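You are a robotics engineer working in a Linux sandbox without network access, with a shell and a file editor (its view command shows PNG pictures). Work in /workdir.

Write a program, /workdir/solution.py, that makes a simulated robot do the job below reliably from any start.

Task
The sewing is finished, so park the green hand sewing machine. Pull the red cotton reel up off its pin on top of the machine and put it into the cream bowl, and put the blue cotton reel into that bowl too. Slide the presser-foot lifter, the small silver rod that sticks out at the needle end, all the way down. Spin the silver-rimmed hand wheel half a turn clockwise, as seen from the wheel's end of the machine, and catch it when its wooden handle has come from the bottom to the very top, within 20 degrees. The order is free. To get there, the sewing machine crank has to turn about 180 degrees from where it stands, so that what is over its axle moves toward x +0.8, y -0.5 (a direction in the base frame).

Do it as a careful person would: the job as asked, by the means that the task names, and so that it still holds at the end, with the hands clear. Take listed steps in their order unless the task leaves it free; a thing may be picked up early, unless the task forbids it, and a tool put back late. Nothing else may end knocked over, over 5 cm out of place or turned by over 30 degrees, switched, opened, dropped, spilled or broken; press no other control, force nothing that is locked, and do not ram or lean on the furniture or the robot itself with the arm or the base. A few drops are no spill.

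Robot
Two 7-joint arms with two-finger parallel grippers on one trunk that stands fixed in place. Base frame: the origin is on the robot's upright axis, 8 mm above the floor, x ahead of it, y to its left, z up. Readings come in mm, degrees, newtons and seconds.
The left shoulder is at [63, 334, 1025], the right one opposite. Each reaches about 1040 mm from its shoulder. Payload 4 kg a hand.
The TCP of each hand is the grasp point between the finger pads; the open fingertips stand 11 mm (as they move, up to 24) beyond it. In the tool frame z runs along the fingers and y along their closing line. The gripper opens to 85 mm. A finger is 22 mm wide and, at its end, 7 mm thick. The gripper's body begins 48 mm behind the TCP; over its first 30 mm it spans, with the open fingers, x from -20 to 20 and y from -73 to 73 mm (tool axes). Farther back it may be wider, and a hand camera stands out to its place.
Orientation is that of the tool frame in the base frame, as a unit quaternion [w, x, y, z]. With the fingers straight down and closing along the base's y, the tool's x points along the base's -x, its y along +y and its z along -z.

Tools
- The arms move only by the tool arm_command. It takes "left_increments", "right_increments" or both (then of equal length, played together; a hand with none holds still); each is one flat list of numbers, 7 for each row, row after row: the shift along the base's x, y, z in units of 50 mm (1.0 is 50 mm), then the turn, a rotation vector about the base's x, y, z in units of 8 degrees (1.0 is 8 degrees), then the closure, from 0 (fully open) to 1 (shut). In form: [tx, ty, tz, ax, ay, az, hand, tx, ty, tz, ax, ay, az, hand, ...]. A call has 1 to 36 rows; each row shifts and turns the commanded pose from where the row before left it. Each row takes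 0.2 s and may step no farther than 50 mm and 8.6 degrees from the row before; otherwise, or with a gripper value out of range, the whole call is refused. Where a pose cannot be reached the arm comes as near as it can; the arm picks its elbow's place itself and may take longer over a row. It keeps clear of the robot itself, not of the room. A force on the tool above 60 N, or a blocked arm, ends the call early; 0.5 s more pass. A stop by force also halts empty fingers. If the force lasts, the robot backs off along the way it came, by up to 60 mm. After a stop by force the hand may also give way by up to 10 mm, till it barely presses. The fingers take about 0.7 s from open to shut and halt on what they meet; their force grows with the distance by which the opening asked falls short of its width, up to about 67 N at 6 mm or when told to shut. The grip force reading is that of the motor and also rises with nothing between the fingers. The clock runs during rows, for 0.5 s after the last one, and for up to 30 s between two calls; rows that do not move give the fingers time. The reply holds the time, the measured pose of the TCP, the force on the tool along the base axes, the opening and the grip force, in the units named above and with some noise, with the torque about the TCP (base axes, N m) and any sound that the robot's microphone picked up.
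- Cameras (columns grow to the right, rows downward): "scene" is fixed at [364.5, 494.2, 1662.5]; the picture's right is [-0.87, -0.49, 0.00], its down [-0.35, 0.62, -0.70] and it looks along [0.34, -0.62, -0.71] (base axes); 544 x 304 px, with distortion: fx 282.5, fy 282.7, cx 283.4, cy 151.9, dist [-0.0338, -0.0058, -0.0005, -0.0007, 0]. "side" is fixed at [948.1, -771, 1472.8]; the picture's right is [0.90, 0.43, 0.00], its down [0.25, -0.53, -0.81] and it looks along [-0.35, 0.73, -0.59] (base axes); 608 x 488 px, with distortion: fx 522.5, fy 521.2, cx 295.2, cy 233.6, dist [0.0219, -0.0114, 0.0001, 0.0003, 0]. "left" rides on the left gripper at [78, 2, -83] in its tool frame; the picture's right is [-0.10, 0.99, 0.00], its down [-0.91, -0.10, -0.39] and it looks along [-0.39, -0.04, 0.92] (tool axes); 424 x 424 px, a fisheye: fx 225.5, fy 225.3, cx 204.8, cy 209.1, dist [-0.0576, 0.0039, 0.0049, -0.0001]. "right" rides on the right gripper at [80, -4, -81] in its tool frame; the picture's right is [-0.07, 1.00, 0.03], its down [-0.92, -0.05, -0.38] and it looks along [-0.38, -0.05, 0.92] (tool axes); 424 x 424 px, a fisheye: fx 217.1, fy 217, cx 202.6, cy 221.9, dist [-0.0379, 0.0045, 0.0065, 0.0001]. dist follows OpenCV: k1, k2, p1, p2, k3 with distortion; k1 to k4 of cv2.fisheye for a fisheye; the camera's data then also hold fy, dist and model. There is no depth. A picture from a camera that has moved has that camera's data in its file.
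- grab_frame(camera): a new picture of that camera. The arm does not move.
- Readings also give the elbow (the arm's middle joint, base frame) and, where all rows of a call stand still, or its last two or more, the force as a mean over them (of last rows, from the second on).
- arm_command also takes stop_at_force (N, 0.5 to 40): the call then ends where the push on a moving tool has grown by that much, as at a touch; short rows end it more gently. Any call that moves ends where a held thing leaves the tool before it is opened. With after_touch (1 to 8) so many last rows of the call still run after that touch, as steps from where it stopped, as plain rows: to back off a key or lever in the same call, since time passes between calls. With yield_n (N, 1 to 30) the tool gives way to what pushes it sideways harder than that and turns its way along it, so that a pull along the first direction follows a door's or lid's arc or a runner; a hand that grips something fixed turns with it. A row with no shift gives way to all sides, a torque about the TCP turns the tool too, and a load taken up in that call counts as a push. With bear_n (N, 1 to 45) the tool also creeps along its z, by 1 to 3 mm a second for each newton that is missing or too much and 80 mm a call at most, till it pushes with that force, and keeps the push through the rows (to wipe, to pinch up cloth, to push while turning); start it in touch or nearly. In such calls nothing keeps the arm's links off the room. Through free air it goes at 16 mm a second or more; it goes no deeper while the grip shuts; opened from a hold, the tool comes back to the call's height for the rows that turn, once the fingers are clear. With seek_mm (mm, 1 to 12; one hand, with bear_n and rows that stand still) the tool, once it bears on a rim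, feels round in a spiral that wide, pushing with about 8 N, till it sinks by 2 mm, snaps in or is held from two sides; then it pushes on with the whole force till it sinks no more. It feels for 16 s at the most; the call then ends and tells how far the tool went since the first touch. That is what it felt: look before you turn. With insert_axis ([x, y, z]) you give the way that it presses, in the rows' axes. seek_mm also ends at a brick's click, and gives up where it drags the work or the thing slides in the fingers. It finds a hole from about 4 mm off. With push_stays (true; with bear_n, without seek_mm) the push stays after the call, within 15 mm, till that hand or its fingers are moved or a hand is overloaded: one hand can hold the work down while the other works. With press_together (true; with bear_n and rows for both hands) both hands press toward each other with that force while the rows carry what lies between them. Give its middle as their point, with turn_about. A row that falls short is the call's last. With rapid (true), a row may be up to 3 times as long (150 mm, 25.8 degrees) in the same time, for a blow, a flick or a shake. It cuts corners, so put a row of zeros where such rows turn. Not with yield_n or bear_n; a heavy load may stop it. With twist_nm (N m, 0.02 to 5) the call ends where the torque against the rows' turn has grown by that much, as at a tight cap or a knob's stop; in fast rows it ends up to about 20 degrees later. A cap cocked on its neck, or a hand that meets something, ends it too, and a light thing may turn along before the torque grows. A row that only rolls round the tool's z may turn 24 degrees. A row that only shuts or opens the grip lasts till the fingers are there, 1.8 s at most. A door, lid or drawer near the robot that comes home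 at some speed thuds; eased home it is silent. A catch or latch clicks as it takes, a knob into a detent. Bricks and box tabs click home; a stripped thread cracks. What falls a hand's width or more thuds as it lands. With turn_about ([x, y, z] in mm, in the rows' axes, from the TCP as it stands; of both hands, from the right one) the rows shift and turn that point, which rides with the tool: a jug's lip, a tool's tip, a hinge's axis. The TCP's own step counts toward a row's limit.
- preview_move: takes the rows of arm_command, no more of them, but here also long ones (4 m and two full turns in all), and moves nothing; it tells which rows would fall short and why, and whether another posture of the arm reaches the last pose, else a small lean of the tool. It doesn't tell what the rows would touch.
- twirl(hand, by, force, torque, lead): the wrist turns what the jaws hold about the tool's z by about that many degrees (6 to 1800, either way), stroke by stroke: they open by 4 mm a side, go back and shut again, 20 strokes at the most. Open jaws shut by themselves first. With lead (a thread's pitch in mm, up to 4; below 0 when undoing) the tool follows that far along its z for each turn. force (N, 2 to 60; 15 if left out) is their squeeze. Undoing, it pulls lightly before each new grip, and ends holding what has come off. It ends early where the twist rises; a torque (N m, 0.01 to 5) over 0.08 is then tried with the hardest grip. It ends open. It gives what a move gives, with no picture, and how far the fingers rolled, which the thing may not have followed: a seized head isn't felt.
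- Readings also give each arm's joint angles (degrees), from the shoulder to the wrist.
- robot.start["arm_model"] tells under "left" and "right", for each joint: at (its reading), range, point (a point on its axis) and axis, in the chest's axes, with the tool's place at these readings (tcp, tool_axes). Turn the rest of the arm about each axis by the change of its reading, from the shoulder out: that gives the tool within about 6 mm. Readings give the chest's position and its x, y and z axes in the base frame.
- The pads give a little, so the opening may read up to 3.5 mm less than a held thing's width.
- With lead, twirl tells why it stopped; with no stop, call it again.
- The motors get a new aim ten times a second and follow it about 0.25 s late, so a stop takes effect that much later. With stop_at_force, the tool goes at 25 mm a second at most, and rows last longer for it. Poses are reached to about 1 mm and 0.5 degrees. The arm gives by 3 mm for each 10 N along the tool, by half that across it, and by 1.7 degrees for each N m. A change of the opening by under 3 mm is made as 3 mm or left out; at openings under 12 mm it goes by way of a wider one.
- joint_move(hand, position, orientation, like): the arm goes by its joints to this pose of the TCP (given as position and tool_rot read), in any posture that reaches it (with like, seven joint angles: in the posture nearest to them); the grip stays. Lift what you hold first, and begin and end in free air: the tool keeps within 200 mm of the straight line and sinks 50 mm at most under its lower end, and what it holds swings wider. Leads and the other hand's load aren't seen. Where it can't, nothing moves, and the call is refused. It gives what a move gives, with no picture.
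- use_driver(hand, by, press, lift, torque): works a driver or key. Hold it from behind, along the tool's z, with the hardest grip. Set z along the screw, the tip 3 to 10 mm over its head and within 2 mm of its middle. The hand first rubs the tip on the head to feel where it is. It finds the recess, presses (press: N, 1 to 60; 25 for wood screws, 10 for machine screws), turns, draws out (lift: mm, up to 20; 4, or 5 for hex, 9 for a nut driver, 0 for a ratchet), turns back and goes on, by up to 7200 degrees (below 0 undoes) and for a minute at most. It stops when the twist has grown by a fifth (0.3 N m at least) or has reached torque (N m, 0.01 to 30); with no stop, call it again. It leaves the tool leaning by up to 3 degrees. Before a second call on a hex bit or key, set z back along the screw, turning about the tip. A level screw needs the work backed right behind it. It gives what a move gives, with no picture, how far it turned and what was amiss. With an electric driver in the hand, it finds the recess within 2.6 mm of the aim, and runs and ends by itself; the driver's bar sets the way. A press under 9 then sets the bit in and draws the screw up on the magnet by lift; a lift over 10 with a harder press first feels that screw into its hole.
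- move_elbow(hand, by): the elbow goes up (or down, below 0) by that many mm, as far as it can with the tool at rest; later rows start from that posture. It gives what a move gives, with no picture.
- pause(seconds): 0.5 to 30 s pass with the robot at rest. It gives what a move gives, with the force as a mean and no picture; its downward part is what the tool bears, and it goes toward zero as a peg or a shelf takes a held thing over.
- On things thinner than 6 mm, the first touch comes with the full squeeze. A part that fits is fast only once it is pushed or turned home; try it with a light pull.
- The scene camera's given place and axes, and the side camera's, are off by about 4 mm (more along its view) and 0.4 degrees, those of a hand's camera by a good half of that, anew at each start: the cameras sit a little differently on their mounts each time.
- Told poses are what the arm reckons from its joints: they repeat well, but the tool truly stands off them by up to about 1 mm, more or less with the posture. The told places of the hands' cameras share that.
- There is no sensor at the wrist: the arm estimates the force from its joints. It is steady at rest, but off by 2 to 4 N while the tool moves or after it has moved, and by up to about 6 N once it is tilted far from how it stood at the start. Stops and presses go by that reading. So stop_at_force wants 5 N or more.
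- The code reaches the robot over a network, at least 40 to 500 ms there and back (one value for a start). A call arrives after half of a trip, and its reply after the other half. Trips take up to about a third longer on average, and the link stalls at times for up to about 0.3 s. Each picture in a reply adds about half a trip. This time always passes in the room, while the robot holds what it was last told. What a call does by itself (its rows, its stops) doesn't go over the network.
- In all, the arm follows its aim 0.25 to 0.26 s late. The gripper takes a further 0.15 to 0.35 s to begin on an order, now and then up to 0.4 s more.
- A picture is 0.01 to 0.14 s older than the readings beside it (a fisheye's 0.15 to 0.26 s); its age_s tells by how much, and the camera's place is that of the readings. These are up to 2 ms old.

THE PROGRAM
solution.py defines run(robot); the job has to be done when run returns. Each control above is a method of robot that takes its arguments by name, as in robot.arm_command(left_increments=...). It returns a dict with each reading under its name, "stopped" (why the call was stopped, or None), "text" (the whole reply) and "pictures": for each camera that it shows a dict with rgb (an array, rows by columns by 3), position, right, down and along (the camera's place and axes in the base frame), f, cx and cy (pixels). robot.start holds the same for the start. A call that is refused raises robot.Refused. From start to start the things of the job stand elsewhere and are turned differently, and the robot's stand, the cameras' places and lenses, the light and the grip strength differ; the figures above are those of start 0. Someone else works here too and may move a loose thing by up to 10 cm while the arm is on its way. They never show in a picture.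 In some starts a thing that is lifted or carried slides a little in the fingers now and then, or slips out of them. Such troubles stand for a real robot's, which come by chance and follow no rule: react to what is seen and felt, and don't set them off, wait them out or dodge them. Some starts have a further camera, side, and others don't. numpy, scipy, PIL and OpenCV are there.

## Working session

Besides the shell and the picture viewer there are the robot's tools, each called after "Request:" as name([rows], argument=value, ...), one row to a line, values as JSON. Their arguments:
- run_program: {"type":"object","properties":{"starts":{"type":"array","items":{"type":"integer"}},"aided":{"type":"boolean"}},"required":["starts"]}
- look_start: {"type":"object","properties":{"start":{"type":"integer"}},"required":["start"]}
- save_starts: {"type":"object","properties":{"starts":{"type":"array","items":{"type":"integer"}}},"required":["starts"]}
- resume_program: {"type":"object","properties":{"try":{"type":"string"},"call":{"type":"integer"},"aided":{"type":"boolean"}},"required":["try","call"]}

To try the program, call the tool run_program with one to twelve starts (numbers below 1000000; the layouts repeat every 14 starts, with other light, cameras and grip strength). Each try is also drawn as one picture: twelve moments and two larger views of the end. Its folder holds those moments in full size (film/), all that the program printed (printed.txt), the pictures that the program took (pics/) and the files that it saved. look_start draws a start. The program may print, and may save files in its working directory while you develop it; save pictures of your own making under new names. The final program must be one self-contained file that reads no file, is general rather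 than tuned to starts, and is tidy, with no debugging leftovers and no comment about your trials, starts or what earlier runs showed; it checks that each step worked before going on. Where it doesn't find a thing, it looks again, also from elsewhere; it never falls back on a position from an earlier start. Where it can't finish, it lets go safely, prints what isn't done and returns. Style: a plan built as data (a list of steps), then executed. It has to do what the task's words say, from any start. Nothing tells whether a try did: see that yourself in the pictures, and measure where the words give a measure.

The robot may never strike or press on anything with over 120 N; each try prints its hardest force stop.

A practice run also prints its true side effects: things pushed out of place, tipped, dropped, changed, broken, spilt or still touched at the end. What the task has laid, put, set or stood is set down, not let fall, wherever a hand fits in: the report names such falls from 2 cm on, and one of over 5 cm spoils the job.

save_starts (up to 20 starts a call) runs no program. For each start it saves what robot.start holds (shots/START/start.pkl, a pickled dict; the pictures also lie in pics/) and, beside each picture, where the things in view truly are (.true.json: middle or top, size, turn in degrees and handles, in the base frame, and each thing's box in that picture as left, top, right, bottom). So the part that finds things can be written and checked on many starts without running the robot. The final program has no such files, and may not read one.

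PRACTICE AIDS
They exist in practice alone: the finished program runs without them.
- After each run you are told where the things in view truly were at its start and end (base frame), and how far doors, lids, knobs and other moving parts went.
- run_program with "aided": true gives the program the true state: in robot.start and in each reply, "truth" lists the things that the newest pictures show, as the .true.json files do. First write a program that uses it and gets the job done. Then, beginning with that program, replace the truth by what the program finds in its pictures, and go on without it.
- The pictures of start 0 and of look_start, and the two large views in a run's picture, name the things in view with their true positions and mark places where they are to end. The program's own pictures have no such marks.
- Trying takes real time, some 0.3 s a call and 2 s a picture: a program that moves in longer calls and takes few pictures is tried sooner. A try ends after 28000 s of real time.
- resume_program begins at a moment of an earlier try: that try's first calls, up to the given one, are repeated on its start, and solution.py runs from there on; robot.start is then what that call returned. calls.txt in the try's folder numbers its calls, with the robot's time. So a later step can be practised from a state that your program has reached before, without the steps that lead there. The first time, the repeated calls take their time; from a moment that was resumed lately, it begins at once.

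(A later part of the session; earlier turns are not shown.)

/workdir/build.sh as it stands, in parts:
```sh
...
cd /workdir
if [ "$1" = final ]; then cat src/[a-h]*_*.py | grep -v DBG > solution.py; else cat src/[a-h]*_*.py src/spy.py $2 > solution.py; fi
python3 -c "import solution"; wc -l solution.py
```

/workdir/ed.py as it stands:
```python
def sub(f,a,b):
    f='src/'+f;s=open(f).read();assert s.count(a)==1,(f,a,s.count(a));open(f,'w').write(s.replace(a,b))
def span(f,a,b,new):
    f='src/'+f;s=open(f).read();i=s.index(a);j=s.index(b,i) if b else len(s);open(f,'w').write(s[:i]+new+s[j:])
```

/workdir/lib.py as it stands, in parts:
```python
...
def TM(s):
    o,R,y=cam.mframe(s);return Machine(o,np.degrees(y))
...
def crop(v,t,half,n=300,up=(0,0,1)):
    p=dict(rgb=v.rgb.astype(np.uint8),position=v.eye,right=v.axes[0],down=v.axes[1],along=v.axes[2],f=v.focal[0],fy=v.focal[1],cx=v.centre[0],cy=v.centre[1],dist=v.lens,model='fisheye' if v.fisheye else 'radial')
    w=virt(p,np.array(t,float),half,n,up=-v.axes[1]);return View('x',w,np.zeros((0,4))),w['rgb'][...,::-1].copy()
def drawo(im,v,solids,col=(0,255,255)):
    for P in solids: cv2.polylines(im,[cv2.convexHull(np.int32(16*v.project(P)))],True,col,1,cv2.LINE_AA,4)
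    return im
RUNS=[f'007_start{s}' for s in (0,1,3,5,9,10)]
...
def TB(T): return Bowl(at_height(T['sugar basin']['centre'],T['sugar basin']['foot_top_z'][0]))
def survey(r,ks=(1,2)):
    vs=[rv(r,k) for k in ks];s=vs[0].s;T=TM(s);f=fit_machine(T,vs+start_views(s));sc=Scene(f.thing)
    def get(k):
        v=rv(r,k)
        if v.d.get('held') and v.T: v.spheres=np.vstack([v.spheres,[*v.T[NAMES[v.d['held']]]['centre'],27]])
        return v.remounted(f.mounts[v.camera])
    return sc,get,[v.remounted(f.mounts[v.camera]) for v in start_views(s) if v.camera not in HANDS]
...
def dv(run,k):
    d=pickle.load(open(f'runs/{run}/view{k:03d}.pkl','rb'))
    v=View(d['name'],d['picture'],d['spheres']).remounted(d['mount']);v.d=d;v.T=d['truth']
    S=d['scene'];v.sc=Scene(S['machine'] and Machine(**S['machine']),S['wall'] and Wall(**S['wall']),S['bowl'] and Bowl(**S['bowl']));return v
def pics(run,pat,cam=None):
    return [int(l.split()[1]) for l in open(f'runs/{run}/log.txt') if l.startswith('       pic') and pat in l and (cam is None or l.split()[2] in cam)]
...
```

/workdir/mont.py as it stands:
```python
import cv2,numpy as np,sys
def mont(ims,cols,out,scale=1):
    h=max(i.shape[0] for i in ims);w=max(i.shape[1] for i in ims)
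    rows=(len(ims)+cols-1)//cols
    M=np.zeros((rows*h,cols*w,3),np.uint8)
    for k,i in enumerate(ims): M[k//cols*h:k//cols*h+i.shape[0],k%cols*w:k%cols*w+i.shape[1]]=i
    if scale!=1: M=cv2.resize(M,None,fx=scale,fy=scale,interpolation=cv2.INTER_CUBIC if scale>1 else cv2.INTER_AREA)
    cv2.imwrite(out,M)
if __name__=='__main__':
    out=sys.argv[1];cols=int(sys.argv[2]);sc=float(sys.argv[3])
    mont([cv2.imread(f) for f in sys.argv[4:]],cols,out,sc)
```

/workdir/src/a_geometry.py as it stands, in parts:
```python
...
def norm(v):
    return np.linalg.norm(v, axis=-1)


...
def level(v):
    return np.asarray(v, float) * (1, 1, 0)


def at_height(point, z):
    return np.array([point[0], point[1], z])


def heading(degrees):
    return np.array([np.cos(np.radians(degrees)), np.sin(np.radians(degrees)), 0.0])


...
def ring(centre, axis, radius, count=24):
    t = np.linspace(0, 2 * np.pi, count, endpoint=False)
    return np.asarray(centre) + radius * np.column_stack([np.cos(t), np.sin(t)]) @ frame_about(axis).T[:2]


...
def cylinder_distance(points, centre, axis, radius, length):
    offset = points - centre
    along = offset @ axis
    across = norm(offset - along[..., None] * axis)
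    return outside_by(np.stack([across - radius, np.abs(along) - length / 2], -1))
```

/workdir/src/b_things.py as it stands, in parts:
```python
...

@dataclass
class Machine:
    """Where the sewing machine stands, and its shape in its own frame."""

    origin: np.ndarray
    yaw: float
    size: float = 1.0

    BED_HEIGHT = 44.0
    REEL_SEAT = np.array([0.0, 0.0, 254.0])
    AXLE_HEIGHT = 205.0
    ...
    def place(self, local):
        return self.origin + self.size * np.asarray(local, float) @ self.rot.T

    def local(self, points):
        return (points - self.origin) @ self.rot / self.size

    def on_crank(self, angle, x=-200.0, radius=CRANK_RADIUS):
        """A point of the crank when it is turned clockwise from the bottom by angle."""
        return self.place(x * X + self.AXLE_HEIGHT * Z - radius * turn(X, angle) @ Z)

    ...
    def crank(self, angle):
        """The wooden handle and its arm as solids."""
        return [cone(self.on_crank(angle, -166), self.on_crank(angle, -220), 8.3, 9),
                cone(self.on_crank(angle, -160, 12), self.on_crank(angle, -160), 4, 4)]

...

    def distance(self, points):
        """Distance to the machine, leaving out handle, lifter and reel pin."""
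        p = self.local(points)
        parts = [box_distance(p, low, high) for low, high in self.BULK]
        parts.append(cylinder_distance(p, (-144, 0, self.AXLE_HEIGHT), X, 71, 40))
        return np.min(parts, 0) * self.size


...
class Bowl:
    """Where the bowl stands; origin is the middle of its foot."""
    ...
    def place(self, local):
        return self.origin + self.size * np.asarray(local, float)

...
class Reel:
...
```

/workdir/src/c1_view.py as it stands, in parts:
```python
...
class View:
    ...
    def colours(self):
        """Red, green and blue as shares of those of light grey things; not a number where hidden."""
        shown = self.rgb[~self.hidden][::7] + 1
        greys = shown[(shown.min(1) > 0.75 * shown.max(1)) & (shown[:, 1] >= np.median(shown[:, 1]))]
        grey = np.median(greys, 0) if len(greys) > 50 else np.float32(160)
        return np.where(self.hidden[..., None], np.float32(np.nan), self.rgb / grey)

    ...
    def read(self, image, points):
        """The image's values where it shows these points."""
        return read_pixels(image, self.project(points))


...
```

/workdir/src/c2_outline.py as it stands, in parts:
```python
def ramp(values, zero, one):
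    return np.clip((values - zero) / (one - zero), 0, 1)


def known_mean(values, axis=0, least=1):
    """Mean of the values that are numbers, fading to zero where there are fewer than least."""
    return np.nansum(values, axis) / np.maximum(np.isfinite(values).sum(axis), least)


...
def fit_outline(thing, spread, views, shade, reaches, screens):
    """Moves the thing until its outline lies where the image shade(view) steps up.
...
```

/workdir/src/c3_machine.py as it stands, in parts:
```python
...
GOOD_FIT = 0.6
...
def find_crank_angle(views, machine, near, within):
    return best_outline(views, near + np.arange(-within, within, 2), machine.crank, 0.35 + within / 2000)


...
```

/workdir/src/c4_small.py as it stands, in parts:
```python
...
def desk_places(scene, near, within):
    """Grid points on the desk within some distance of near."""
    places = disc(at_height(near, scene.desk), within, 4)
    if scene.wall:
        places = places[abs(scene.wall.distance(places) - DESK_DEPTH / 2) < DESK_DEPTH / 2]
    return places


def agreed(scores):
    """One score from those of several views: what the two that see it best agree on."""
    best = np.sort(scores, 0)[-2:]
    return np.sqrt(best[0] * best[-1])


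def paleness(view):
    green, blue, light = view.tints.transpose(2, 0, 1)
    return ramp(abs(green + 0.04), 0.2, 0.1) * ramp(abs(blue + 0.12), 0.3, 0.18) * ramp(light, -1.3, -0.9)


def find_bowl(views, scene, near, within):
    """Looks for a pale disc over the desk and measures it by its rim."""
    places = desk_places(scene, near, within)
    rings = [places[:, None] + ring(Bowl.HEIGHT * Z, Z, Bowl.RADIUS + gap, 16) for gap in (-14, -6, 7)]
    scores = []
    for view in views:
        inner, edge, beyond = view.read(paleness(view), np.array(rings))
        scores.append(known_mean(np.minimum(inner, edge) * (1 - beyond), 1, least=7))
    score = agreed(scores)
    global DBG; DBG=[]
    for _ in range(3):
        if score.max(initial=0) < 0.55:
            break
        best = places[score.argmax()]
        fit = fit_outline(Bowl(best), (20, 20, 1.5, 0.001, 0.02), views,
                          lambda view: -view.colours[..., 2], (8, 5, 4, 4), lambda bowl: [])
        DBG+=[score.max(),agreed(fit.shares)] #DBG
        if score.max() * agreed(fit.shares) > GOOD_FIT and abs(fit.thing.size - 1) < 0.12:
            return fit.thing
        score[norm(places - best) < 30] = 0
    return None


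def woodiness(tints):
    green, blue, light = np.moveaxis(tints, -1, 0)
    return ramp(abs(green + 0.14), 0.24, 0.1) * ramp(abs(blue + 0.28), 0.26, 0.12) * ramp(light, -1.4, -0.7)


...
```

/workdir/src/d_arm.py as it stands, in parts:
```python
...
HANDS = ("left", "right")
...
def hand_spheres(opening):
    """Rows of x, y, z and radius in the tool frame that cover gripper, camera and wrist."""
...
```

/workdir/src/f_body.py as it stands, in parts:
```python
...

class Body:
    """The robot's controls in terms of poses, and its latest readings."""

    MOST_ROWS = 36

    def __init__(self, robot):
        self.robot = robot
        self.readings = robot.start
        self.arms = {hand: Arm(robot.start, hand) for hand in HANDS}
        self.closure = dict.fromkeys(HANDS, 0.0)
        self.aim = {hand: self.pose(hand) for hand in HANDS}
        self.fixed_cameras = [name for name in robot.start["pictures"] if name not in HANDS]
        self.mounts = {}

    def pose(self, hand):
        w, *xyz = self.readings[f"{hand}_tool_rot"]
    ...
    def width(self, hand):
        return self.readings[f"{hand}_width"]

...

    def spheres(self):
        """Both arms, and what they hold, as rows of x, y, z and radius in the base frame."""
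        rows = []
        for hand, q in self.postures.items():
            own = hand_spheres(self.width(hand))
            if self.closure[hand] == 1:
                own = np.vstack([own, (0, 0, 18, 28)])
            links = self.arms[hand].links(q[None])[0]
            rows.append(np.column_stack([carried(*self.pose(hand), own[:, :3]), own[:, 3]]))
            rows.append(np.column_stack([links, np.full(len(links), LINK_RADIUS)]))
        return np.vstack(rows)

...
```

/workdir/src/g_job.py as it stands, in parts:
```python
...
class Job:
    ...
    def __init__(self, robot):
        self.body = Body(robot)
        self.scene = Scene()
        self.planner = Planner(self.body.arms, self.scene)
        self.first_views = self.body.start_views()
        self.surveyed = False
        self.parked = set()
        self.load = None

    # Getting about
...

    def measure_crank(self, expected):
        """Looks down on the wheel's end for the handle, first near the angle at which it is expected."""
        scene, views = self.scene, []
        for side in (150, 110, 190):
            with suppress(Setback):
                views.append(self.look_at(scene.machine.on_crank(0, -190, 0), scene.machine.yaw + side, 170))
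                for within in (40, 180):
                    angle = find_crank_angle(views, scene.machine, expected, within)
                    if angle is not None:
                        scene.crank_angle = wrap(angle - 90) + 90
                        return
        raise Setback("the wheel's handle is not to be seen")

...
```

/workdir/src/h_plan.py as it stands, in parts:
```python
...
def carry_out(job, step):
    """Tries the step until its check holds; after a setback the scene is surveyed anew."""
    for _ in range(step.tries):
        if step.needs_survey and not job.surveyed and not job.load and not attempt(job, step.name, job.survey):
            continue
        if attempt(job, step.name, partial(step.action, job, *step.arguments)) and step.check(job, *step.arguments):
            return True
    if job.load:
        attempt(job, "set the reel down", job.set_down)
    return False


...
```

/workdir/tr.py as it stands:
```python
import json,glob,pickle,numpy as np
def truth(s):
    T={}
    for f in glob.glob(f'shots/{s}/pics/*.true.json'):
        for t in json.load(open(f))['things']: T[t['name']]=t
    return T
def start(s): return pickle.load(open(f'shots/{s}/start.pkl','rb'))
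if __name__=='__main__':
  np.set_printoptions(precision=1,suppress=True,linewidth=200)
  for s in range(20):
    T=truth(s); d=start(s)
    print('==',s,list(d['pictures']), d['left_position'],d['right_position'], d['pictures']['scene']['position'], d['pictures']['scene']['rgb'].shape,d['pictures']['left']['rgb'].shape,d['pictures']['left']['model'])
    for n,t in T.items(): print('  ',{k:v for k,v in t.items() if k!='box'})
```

View /workdir/v/a.png

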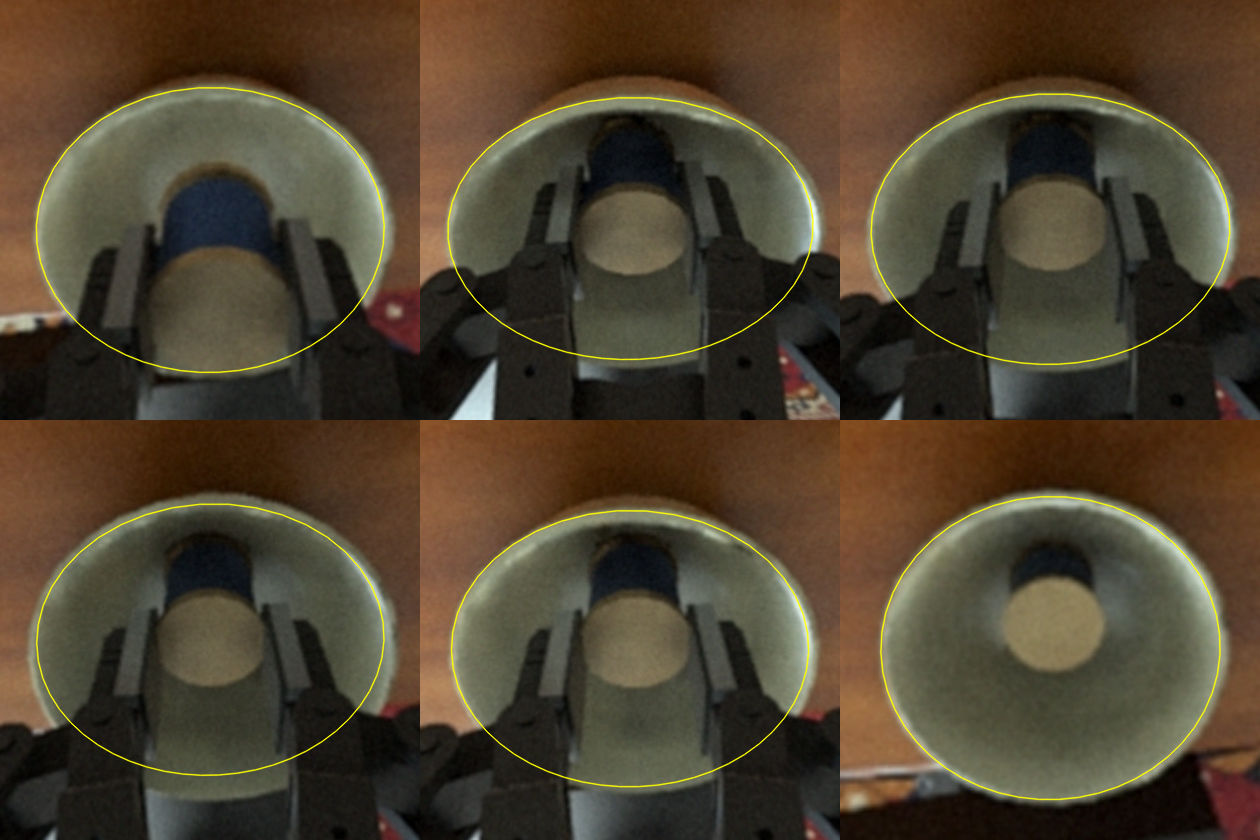

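```bash
cd /workdir && cat > t5.py <<'EOF'
from lib import *
import lib
ims=[]
for s in (4,6,7,8,11,13):
    r=f'008_start{s}';ks=pics(r,'measure_crank');print(s,ks)
    for k in [2]+ks[:3]:
        v=dv(r,k);m=v.sc.machine
        if k==2: m=dv(r,5).sc.machine
        a=find_crank_angle([v],m,0,180);sc=lib.DBG
        print('  ',k,a,'max %.2f at %d'%(sc.max(),-180+2*sc.argmax()),'near0 %.2f at %d'%(sc[70:110].max(),-40+2*sc[70:110].argmax()),m.local(v.eye))
        w,im=crop(v,m.on_crank(0,-180,0),110,280);drawo(im,w,m.crank(0)[:1]);cv2.putText(im,f'{s}/{k}',(5,20),0,.6,(0,255,255),2);ims.append(im)
    while len(ims)%4: ims.append(0*im)
mont(ims[:16]+ims[20:],4,'v/a.png')
EOF
python t5.py
```

```text
4 [174, 175]
   2 None max 0.29 at 2 near0 0.29 at 2 [-122.9  275.6  523. ]
   174 None max 0.39 at 8 near0 0.39 at 8 [-428.5  289.8  523.8]
   175 176.0 max 0.62 at 176 near0 0.22 at -6 [-428.3  289.6  523.9]
6 [21, 22, 23, 32, 33, 34, 43, 44, 45, 54, 55, 56]
   2 None max 0.32 at 0 near0 0.32 at 0 [-127.8  269.7  517.4]
   21 None max 0.27 at -2 near0 0.27 at -2 [-303.6  132.4  523.7]
   22 None max 0.34 at -152 near0 0.29 at -2 [-251.1  163.   523.4]
   23 None max 0.33 at -2 near0 0.33 at -2 [-333.5   98.3  523.1]
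7 [144, 145, 154, 155, 164, 165, 174, 175]
   2 2.0 max 0.50 at 2 near0 0.50 at 2 [-128.8  271.7  521.8]
   144 None max 0.35 at -166 near0 0.26 at -2 [-258.9  253.7  520.2]
   145 None max 0.37 at -152 near0 0.24 at -2 [-280.2  246.4  520.4]
   154 None max 0.37 at -168 near0 0.22 at -2 [-259.1  255.2  521.3]
8 [194, 195]
   2 2.0 max 0.60 at 2 near0 0.60 at 2 [-123.   274.4  519.2]
   194 2.0 max 0.48 at 2 near0 0.48 at 2 [-355.5  204.3  523.1]
   195 -180.0 max 0.64 at -180 near0 0.26 at 26 [-355.4  204.7  522.8]
11 [174, 175]
   2 0.0 max 0.54 at 0 near0 0.54 at 0 [-132.6  266.7  522.9]
   174 None max 0.42 at 6 near0 0.42 at 6 [-363.6  195.8  527.6]
   175 -178.0 max 0.55 at -178 near0 0.23 at 18 [-363.6  195.7  527.1]
13 [107, 108, 117, 118, 127, 128, 137, 138]
   2 -2.0 max 0.50 at -2 near0 0.50 at -2 [-127.3  271.4  532.1]
   107 None max 0.31 at 134 near0 0.27 at 0 [-235.5  166.5  530.3]
   108 None max 0.27 at 0 near0 0.27 at 0 [-250.8  161.1  530.6]
   117 None max 0.26 at 0 near0 0.26 at 0 [-235.7  165.8  532.4]
```

View /workdir/v/a.png

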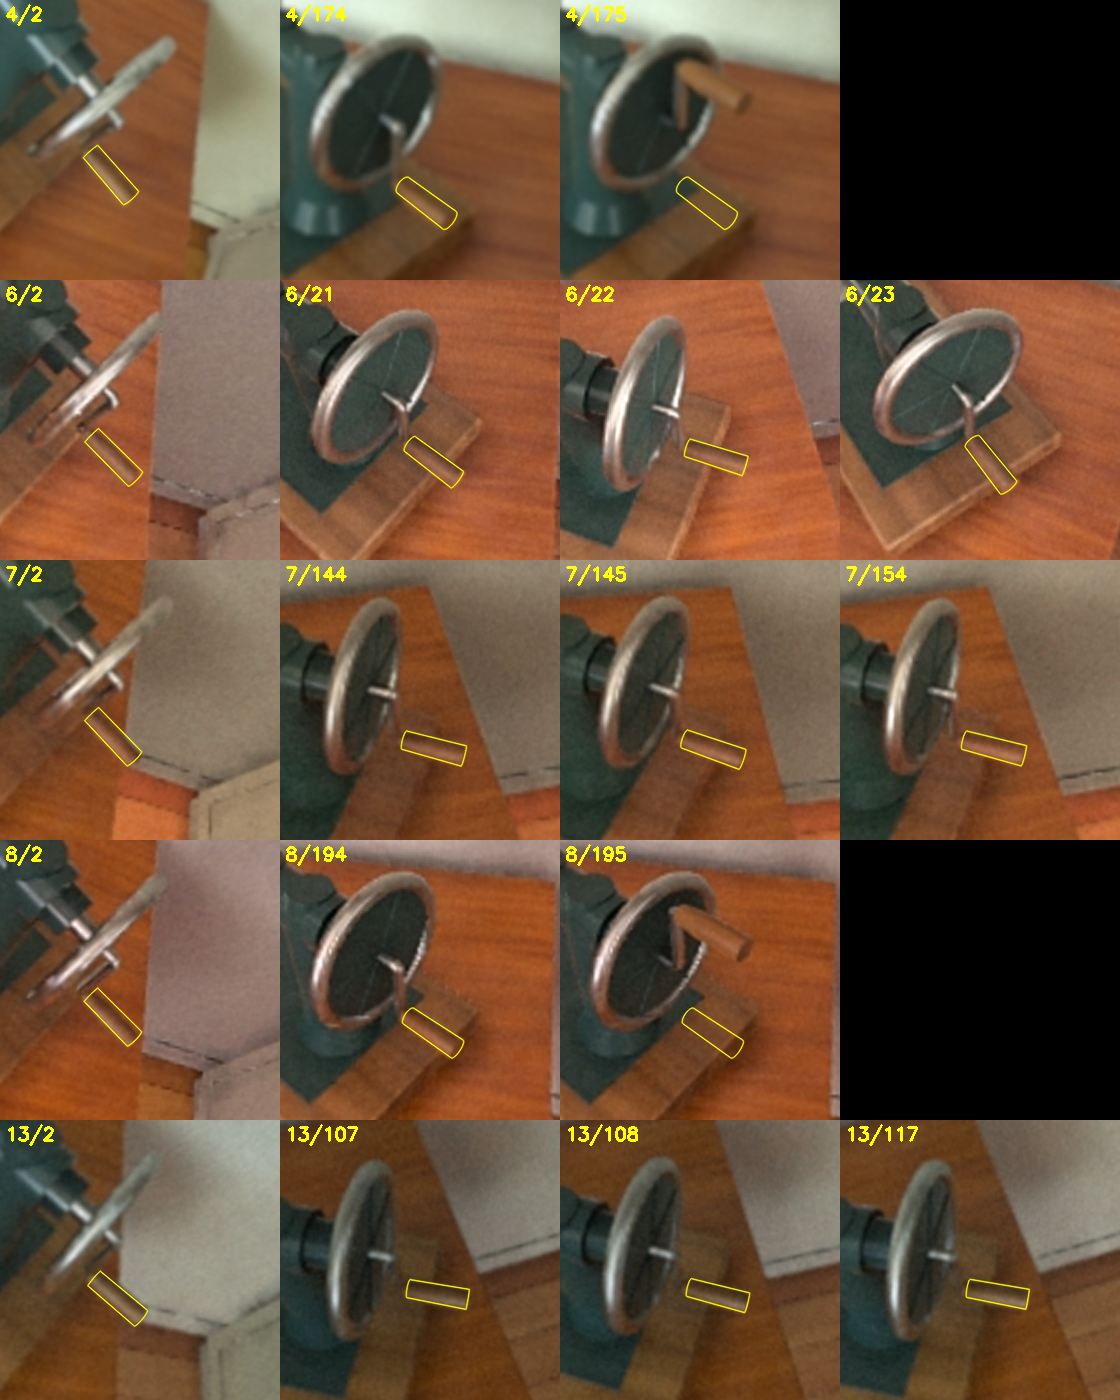

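```bash
cd /workdir && cat > t6.py <<'EOF'
from lib import *
import lib
data=[]
for r in RUNS:
    sc,get,fixed=survey(r);m=sc.machine
    n=len(glob.glob(f'runs/{r}/view*.pkl'));row=[]
    for k in [2]+list(range(n-4,n+1)):
        v=get(k)
        if v.camera not in HANDS: continue
        c=v.T.get('sewing machine crank');e=m.local(v.eye)
        if e[0]>-100: continue
        h=TM(v.s).local(np.array(c['handles'][0]));a=np.degrees(np.arctan2(h[1],205-h[2]))
        data.append((r,k,v,m,a,e))
for s in (4,6,7,8,11,13):
    r=f'008_start{s}';ks=pics(r,'measure_crank')
    for k in [2]+ks[:2]:
        v=dv(r,k);m=dv(r,max(k,5)).sc.machine
        data.append((r,k,v,m,180 if len(ks)==2 and k==ks[1] else 0,m.local(v.eye)))
def table(d):
    for r,k,v,m,a,e in d:
        out=[]
        for lo,hi,w in((.04,.2,.4),(.02,.1,.4),(.03,.15,.7),(.0,.3,1)):
            lib.contrast=lambda t,o: ramp(norm((t-o)*(1,1,w)),lo,hi)
            find_crank_angle([v],m,a,180);s=lib.DBG
            out.append('%.2f@%3d f%.2f'%(s[80:100].max(),-20+2*s[80:100].argmax(),max(s[:75].max(),s[105:].max())))
        print(r[2:3]+r[9:],k,int(a),np.int32(e),' | '.join(out))
if __name__=='__main__': table(sorted(data,key=lambda d:(abs(d[4])>90,d[5][2]>480,d[1]==2)))
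EOF
python t6.py
```

```text
70 21 0 [-254  171  140] 0.83@ 10 f0.29 | 0.92@ 12 f0.48 | 0.91@ 12 f0.43 | 0.88@ 10 f0.41
71 21 0 [-347   71  212] 0.78@  2 f0.25 | 0.93@  0 f0.49 | 0.91@  2 f0.44 | 0.85@  2 f0.40
73 21 0 [-279  165  175] 0.83@  6 f0.23 | 0.94@  6 f0.47 | 0.92@  6 f0.41 | 0.88@  8 f0.37
75 21 0 [-348  106  151] 0.93@  4 f0.20 | 0.96@  4 f0.37 | 0.95@  4 f0.38 | 0.93@  4 f0.37
79 21 0 [-285  157  202] 0.79@  4 f0.24 | 0.93@  4 f0.44 | 0.93@  4 f0.41 | 0.88@  4 f0.41
710 21 0 [-349   78  213] 0.74@  2 f0.21 | 0.90@  2 f0.47 | 0.88@  2 f0.42 | 0.82@  2 f0.37
84 174 0 [-428  289  523] 0.39@  8 f0.22 | 0.81@  6 f0.47 | 0.75@  8 f0.37 | 0.53@  8 f0.35
86 21 0 [-303  132  523] 0.27@ -2 f0.25 | 0.66@ -2 f0.50 | 0.55@ -2 f0.42 | 0.41@  0 f0.36
86 22 0 [-251  163  523] 0.29@ -2 f0.34 | 0.74@ -2 f0.41 | 0.60@ -2 f0.37 | 0.39@ -2 f0.38
87 144 0 [-258  253  520] 0.26@ -2 f0.35 | 0.62@ -2 f0.56 | 0.50@ -2 f0.48 | 0.36@ -2 f0.43
87 145 0 [-280  246  520] 0.24@ -2 f0.37 | 0.62@ -2 f0.62 | 0.49@  2 f0.50 | 0.36@  2 f0.44
88 194 0 [-355  204  523] 0.48@  2 f0.30 | 0.87@  0 f0.59 | 0.83@  0 f0.50 | 0.63@  0 f0.42
811 174 0 [-363  195  527] 0.42@  6 f0.26 | 0.85@  0 f0.55 | 0.76@  0 f0.42 | 0.52@  0 f0.37
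813 107 0 [-235  166  530] 0.27@  0 f0.31 | 0.65@  0 f0.65 | 0.56@  0 f0.56 | 0.41@  0 f0.43
813 108 0 [-250  161  530] 0.27@  0 f0.25 | 0.65@  0 f0.57 | 0.54@  0 f0.49 | 0.39@  0 f0.39
70 2 0 [-120  277  519] 0.56@  0 f0.17 | 0.95@  0 f0.43 | 0.86@  0 f0.33 | 0.60@ -2 f0.27
71 2 0 [-127  271  517] 0.57@ -2 f0.24 | 0.91@ -2 f0.47 | 0.82@ -2 f0.38 | 0.57@ -2 f0.29
75 2 0 [-135  273  518] 0.52@  0 f0.31 | 0.80@  0 f0.51 | 0.70@  0 f0.46 | 0.58@  0 f0.39
79 2 0 [-125  274  528] 0.45@ -2 f0.27 | 0.91@ -4 f0.55 | 0.86@ -2 f0.47 | 0.59@ -2 f0.34
710 2 0 [-134  270  522] 0.38@  0 f0.22 | 0.80@  0 f0.51 | 0.70@  0 f0.40 | 0.47@  0 f0.32
84 2 0 [-122  275  522] 0.29@  2 f0.15 | 0.79@  2 f0.38 | 0.58@  2 f0.26 | 0.39@  2 f0.24
86 2 0 [-127  269  517] 0.32@  0 f0.15 | 0.72@  2 f0.39 | 0.58@  0 f0.25 | 0.40@-16 f0.23
87 2 0 [-128  271  521] 0.50@  2 f0.31 | 0.78@  0 f0.58 | 0.71@  0 f0.49 | 0.59@  2 f0.38
88 2 0 [-122  274  519] 0.60@  2 f0.36 | 0.91@  2 f0.59 | 0.85@  2 f0.50 | 0.63@  2 f0.37
811 2 0 [-132  266  522] 0.54@  0 f0.34 | 0.81@  0 f0.52 | 0.71@  0 f0.46 | 0.60@  0 f0.41
813 2 0 [-127  271  532] 0.50@ -2 f0.38 | 0.76@ -2 f0.61 | 0.69@ -2 f0.54 | 0.58@ -2 f0.49
70 22 178 [-257  123  378] 0.40@  2 f0.31 | 0.72@  0 f0.51 | 0.63@  0 f0.45 | 0.48@-16 f0.44
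71 22 176 [-345    2  359] 0.54@  0 f0.42 | 0.71@  0 f0.60 | 0.68@  0 f0.54 | 0.60@  0 f0.45
73 22 178 [-280  127  372] 0.83@ -2 f0.27 | 0.91@ -2 f0.60 | 0.88@ -2 f0.46 | 0.79@ -2 f0.38
75 22 177 [-344   66  339] 0.76@ -2 f0.31 | 0.85@  0 f0.45 | 0.82@  0 f0.43 | 0.77@  0 f0.40
79 22 179 [-285   67  413] 0.63@ -2 f0.22 | 0.83@ -2 f0.41 | 0.79@ -2 f0.35 | 0.66@ -2 f0.33
710 22 179 [-346    5  364] 0.58@  0 f0.36 | 0.73@  0 f0.53 | 0.72@  0 f0.48 | 0.63@  0 f0.37
84 175 180 [-428  289  523] 0.62@ -4 f0.30 | 0.89@ -4 f0.56 | 0.82@ -4 f0.49 | 0.68@ -4 f0.37
88 195 180 [-355  204  522] 0.63@  0 f0.26 | 0.86@  0 f0.51 | 0.80@  0 f0.42 | 0.67@  0 f0.37
811 175 180 [-363  195  527] 0.55@  2 f0.23 | 0.80@  4 f0.45 | 0.76@  4 f0.38 | 0.63@  2 f0.33
```

```bash
cd /workdir && python - <<'EOF'
from ed import *
span('c4_small.py','def find_bowl(','def woodiness','''def fit_bowl(place, views):
    """The bowl near this place, measured by its rim, and the share of that rim which the views bear out."""
    fit = fit_outline(Bowl(place), (20, 20, 1.5, 0.001, 0.02), views,
                      lambda view: -view.colours[..., 2], (8, 5, 4, 4), lambda bowl: [])
    return fit.thing, agreed(fit.shares) * (abs(fit.thing.size - 1) < 0.12)


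def find_bowl(views, scene, near, within):
    """Looks for a pale disc over the desk and measures it by its rim."""
    places = desk_places(scene, near, within)
    rings = [places[:, None] + ring(Bowl.HEIGHT * Z, Z, Bowl.RADIUS + gap, 16) for gap in (-14, -6, 7)]
    scores = []
    for view in views:
        inner, edge, beyond = view.read(paleness(view), np.array(rings))
        scores.append(known_mean(np.fmin(inner, edge) * (1 - beyond), 1, least=7))
    score = agreed(scores)
    global DBG; DBG=[]
    for _ in range(3):
        if score.max(initial=0) < GOOD_FIT:
            break
        best = places[score.argmax()]
        bowl, share = fit_bowl(best, views)
        DBG+=[score.max(),share] #DBG
        if score.max() * share > GOOD_FIT:
            return bowl
        score[norm(places - best) < 30] = 0
    return None


def follow_bowl(views, scene, within):
    """Looks for the bowl where it was, and then around that place."""
    bowl, share = fit_bowl(at_height(scene.bowl.origin, scene.desk), views)
    global DBG; DBG=share
    return bowl if share > 0.85 else find_bowl(views, scene, scene.bowl.origin, within)


''')
sub('f_body.py','''            if self.closure[hand] == 1:
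                own = np.vstack([own, (0, 0, 18, 28)])
''','')
sub('f_body.py','Both arms, and what they hold, as rows','Both arms as rows')
EOF
cat > t7.py <<'EOF'
from lib import *
import lib
rng=np.random.default_rng(0)
for s,ks in {4:(7,8,9,10,11,167,168),6:(7,8,14,15),7:(7,137,138),8:(7,8,167,168),11:(7,8,167,168),13:(55,56,61,62,73,79)}.items():
    for k in ks:
        v=dv(f'008_start{s}',k);sp=v.spheres;rd=v.d['readings'];keep=np.ones(len(sp),bool)
        for h in HANDS: keep&=~((sp[:,3]==28)&(norm(sp[:,:3]-rd[h+'_position'])<19))
        v.spheres=sp[keep];T=TB(v.T);out=[]
        b,sh=fit_bowl(at_height(T.origin,v.sc.desk),[v]);ref=b.origin;f=find_bowl([v],v.sc,T.origin,140)
        out.append('err %.1f share %.2f find %s %s |'%(norm(level(b.origin-T.origin)),sh,f and round(norm(f.origin-ref),1),np.round(lib.DBG,2).tolist()))
        for d in (6,12,20,40,100):
            e=[]
            for a in range(0,360,60):
                v.sc.bowl=Bowl(T.origin+d*heading(a));b=follow_bowl([v],v.sc,140);e.append(norm(level(b.origin-ref)) if b else -1)
            out.append('%d%s'%(max(e),'N'*e.count(-1)))
        print(s,k,v.camera,*out)
EOF
python t7.py
```

```text
4 7 left err 1.5 share 0.98 find 0.0 [1.0, 0.98] | 0 0 0 0 0
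4 8 left err 1.2 share 0.93 find 0.0 [1.0, 0.93] | 0 0 0 0 0
4 9 left err 2.0 share 0.50 find None [] | -1NNNNNN -1NNNNNN -1NNNNNN -1NNNNNN -1NNNNNN
4 10 scene err 5.3 share 0.91 find 0.9 [0.88, 0.91] | 0 1 2 0 0
4 11 side err 0.3 share 1.00 find 0.2 [1.0, 1.0] | 0 0 1 0 0
4 167 left err 1.0 share 0.84 find 0.0 [0.83, 0.84] | 0 0 0 0 0
4 168 left err 0.9 share 0.96 find 0.0 [1.0, 0.96] | 0 0 0 0 0
6 7 right err 2.5 share 0.82 find 0.0 [0.85, 0.82] | 0 0 0 0 0
6 8 right err 2.4 share 0.99 find 0.1 [1.0, 0.99] | 0 0 0 0 0
6 14 right err 2.6 share 1.00 find 0.0 [1.0, 1.0] | 0 0 0 0 0
6 15 right err 2.7 share 0.87 find 0.0 [0.93, 0.87] | 0 0 0 0 0
7 7 left err 0.1 share 0.98 find 0.0 [1.0, 0.98] | 0 0 0 0 0
7 137 left err 1.5 share 0.82 find 0.0 [0.84, 0.82] | 0 0 0 0 0
7 138 left err 1.7 share 0.99 find 0.0 [1.0, 0.99] | 0 0 0 38 0
8 7 left err 0.8 share 0.82 find 0.0 [0.9, 0.82] | 0 0 0 0 0
8 8 left err 0.8 share 1.00 find 0.0 [1.0, 1.0] | 0 0 0 0 0
8 167 left err 2.2 share 0.83 find 0.0 [0.83, 0.83] | 0 0 0 0 0
8 168 left err 2.0 share 0.99 find 0.0 [1.0, 0.99] | 0 0 0 0 0
11 7 left err 1.3 share 0.99 find 0.0 [1.0, 0.99] | 0 0 0 0 0
11 8 left err 1.3 share 1.00 find 0.0 [1.0, 1.0] | 0 0 0 0 0
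11 167 left err 2.5 share 0.84 find 0.0 [0.89, 0.84] | 0 0 0 0 0
11 168 left err 3.0 share 1.00 find 0.0 [1.0, 1.0] | 0 0 0 0 0
13 55 left err 1.4 share 0.83 find None [0.64, 0.83] | -1NNNNNN -1NNNNNN -1NNNNNN -1NNNNNN -1NNNNNN
13 56 left err 1.7 share 1.00 find 0.0 [0.68, 1.0] | 0 0 0 0 0
13 61 left err 1.4 share 0.84 find None [0.61, 0.84] | -1NNNNNN -1NNNNNN -1NNNNNN -1NNNNNN -1NNNNNN
13 62 left err 1.9 share 1.00 find None [] | 0 0 0NN -1NNNNNN -1NNNNNN
13 73 left err 1.4 share 0.99 find None [] | 0 0 0NN -1NNNNNN -1NNNNNN
13 79 left err 1.9 share 0.99 find None [] | 0 0 0NNN -1NNNNNN -1NNNNNN
```

```bash
cd /workdir && python - <<'EOF'
from ed import *
sub('f_body.py','''            own = hand_spheres(self.width(hand))
''','''            own = hand_spheres(self.width(hand))
            if self.load and self.load.hand == hand:
                own = np.vstack([own, self.load.reel.spheres()])
''')
sub('f_body.py','Both arms as rows','Both arms, and what they hold, as rows')
sub('f_body.py','''        self.mounts = {}
''','''        self.mounts = {}
        self.load = None
''')
load='''@dataclass
class Load:
    """A reel in a hand: its pose in the tool frame, and the tool's rotation when it was picked up."""

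    hand: str
    reel: Reel
    attitude: np.ndarray


'''
sub('g_job.py',load,'');sub('f_body.py','class Body:',load+'class Body:')
sub('g_job.py','''        self.parked = set()
        self.load = None
''','''        self.parked = set()
''')
s=open('src/g_job.py').read().replace('self.load','self.body.load');open('src/g_job.py','w').write(s)
for f in('src/h_plan.py','src/spy.py'): s=open(f).read().replace('job.load','job.body.load');open(f,'w').write(s)
sub('b_things.py','''    def distance(self, points):
        return cylinder_distance(points, self.centre''','''    def spheres(self):
        return [(*self.centre + share * self.length * self.axis, self.RADIUS) for share in (-0.4, 0, 0.4)]

    def distance(self, points):
        return cylinder_distance(points, self.centre''')
s=open('t7.py').read().replace("v.spheres=sp[keep];","v.spheres=np.vstack([sp[keep],Reel(v.d['held'],np.array(v.T[NAMES[v.d['held']]]['centre']),Z).spheres()]);").replace("print(s,k,v.camera,*out)","print(s,k,v.camera,*out,np.round(np.nanpercentile(v.read(v.tints,T.place(ring(51*Z,Z,42,40))),(10,90),axis=0),2).T.tolist())");open('t7.py','w').write(s)
EOF
python t7.py
```

```text
4 7 left err 1.5 share 0.98 find 0.0 [1.0, 0.98] | 0 0 0 0 0 [[-0.03, -0.01], [-0.11, -0.04], [-0.47, -0.02]]
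4 8 left err 1.2 share 0.93 find 0.0 [1.0, 0.93] | 0 0 0 0 0 [[-0.03, -0.01], [-0.1, -0.05], [-0.56, -0.23]]
4 9 left err 0.0 share 0.00 find None [] | -1NNNNNN -1NNNNNN -1NNNNNN -1NNNNNN -1NNNNNN [[nan, nan], [nan, nan], [nan, nan]]
4 10 scene err 5.3 share 0.91 find 0.9 [0.88, 0.91] | 0 1 2 0 0 [[-0.1, -0.07], [-0.16, -0.11], [-0.5, -0.2]]
4 11 side err 0.3 share 1.00 find 0.2 [1.0, 1.0] | 0 0 1 0 0 [[-0.03, 0.02], [-0.14, -0.06], [-0.25, 0.11]]
4 167 left err 1.0 share 0.84 find 0.0 [0.83, 0.84] | 0 0 0 0 0 [[-0.08, -0.01], [-0.2, -0.09], [-0.58, -0.19]]
4 168 left err 0.9 share 0.96 find 0.0 [1.0, 0.96] | 0 0 0 0 0 [[-0.05, -0.01], [-0.14, -0.08], [-0.53, -0.25]]
6 7 right err 2.5 share 0.98 find 0.0 [1.0, 0.98] | 0 0 0 0 0 [[-0.06, -0.03], [-0.09, -0.06], [-0.25, -0.06]]
6 8 right err 2.4 share 0.99 find 0.1 [1.0, 0.99] | 0 0 0 0 0 [[-0.08, -0.03], [-0.1, -0.03], [-0.59, -0.16]]
6 14 right err 2.6 share 1.00 find 0.0 [1.0, 1.0] | 0 0 0 0 0 [[-0.08, -0.03], [-0.14, -0.08], [-0.55, -0.23]]
6 15 right err 2.7 share 0.99 find 0.0 [1.0, 0.99] | 0 0 0 0 0 [[-0.07, -0.03], [-0.12, -0.07], [-0.61, -0.26]]
7 7 left err 0.1 share 0.98 find 0.0 [1.0, 0.98] | 0 0 0 46 0 [[-0.1, -0.05], [-0.21, -0.11], [-0.21, 0.14]]
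7 137 left err 1.5 share 0.98 find 0.0 [1.0, 0.98] | 0 0 0 0 0 [[-0.09, -0.06], [-0.14, -0.09], [-0.34, -0.02]]
7 138 left err 1.7 share 0.99 find 0.0 [1.0, 0.99] | 0 0 0 51 0 [[-0.07, -0.06], [-0.12, -0.09], [-0.35, -0.12]]
8 7 left err 0.8 share 0.98 find 0.0 [1.0, 0.98] | 0 0 0 0 0 [[-0.02, 0.0], [-0.16, -0.11], [-0.37, -0.05]]
8 8 left err 0.8 share 1.00 find 0.0 [1.0, 1.0] | 0 0 0 0 0 [[-0.02, -0.0], [-0.14, -0.1], [-0.55, -0.24]]
8 167 left err 2.2 share 1.00 find 0.0 [1.0, 1.0] | 0 0 0 0 0 [[-0.01, 0.01], [-0.15, -0.09], [-0.33, -0.08]]
8 168 left err 2.0 share 0.99 find 0.0 [1.0, 0.99] | 0 0 0 51 0 [[-0.02, 0.01], [-0.16, -0.1], [-0.47, -0.18]]
11 7 left err 1.3 share 0.99 find 0.0 [1.0, 0.99] | 0 0 0 0 0 [[-0.05, -0.03], [-0.11, -0.02], [-0.15, 0.19]]
11 8 left err 1.3 share 1.00 find 0.0 [1.0, 1.0] | 0 0 0 0 0 [[-0.02, 0.01], [-0.13, -0.08], [-0.1, 0.08]]
11 167 left err 2.5 share 0.98 find 0.0 [1.0, 0.98] | 0 0 0 0 0 [[-0.04, -0.03], [-0.12, -0.08], [-0.33, -0.06]]
11 168 left err 3.0 share 1.00 find 0.0 [1.0, 1.0] | 0 0 0 0 0 [[-0.05, -0.03], [-0.11, -0.07], [-0.34, -0.14]]
13 55 left err 1.4 share 0.99 find 0.0 [0.71, 0.99] | 0 0 0 0 0 [[0.06, 0.09], [-0.15, -0.07], [-0.47, -0.3]]
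13 56 left err 1.7 share 0.95 find None [] | 0 0 0NNNN -1NNNNNN -1NNNNNN [[0.07, 0.11], [-0.14, -0.08], [-0.5, -0.36]]
13 61 left err 1.4 share 0.99 find 0.0 [0.76, 0.99] | 0 0 0 0 0 [[0.06, 0.09], [-0.14, -0.06], [-0.46, -0.33]]
13 62 left err 1.9 share 1.00 find None [] | 0 0 0N -1NNNNNN -1NNNNNN [[0.08, 0.11], [-0.14, -0.06], [-0.49, -0.34]]
13 73 left err 1.4 share 0.99 find None [] | 0 0 0 -1NNNNNN -1NNNNNN [[0.09, 0.12], [-0.13, -0.08], [-0.56, -0.41]]
13 79 left err 1.9 share 0.99 find None [] | 0 0 0 -1NNNNNN -1NNNNNN [[0.07, 0.12], [-0.13, -0.08], [-0.57, -0.43]]
numpy/lib/_nanfunctions_impl.py:1617: RuntimeWarning: All-NaN slice encountered
  return fnb._ureduce(a,
```

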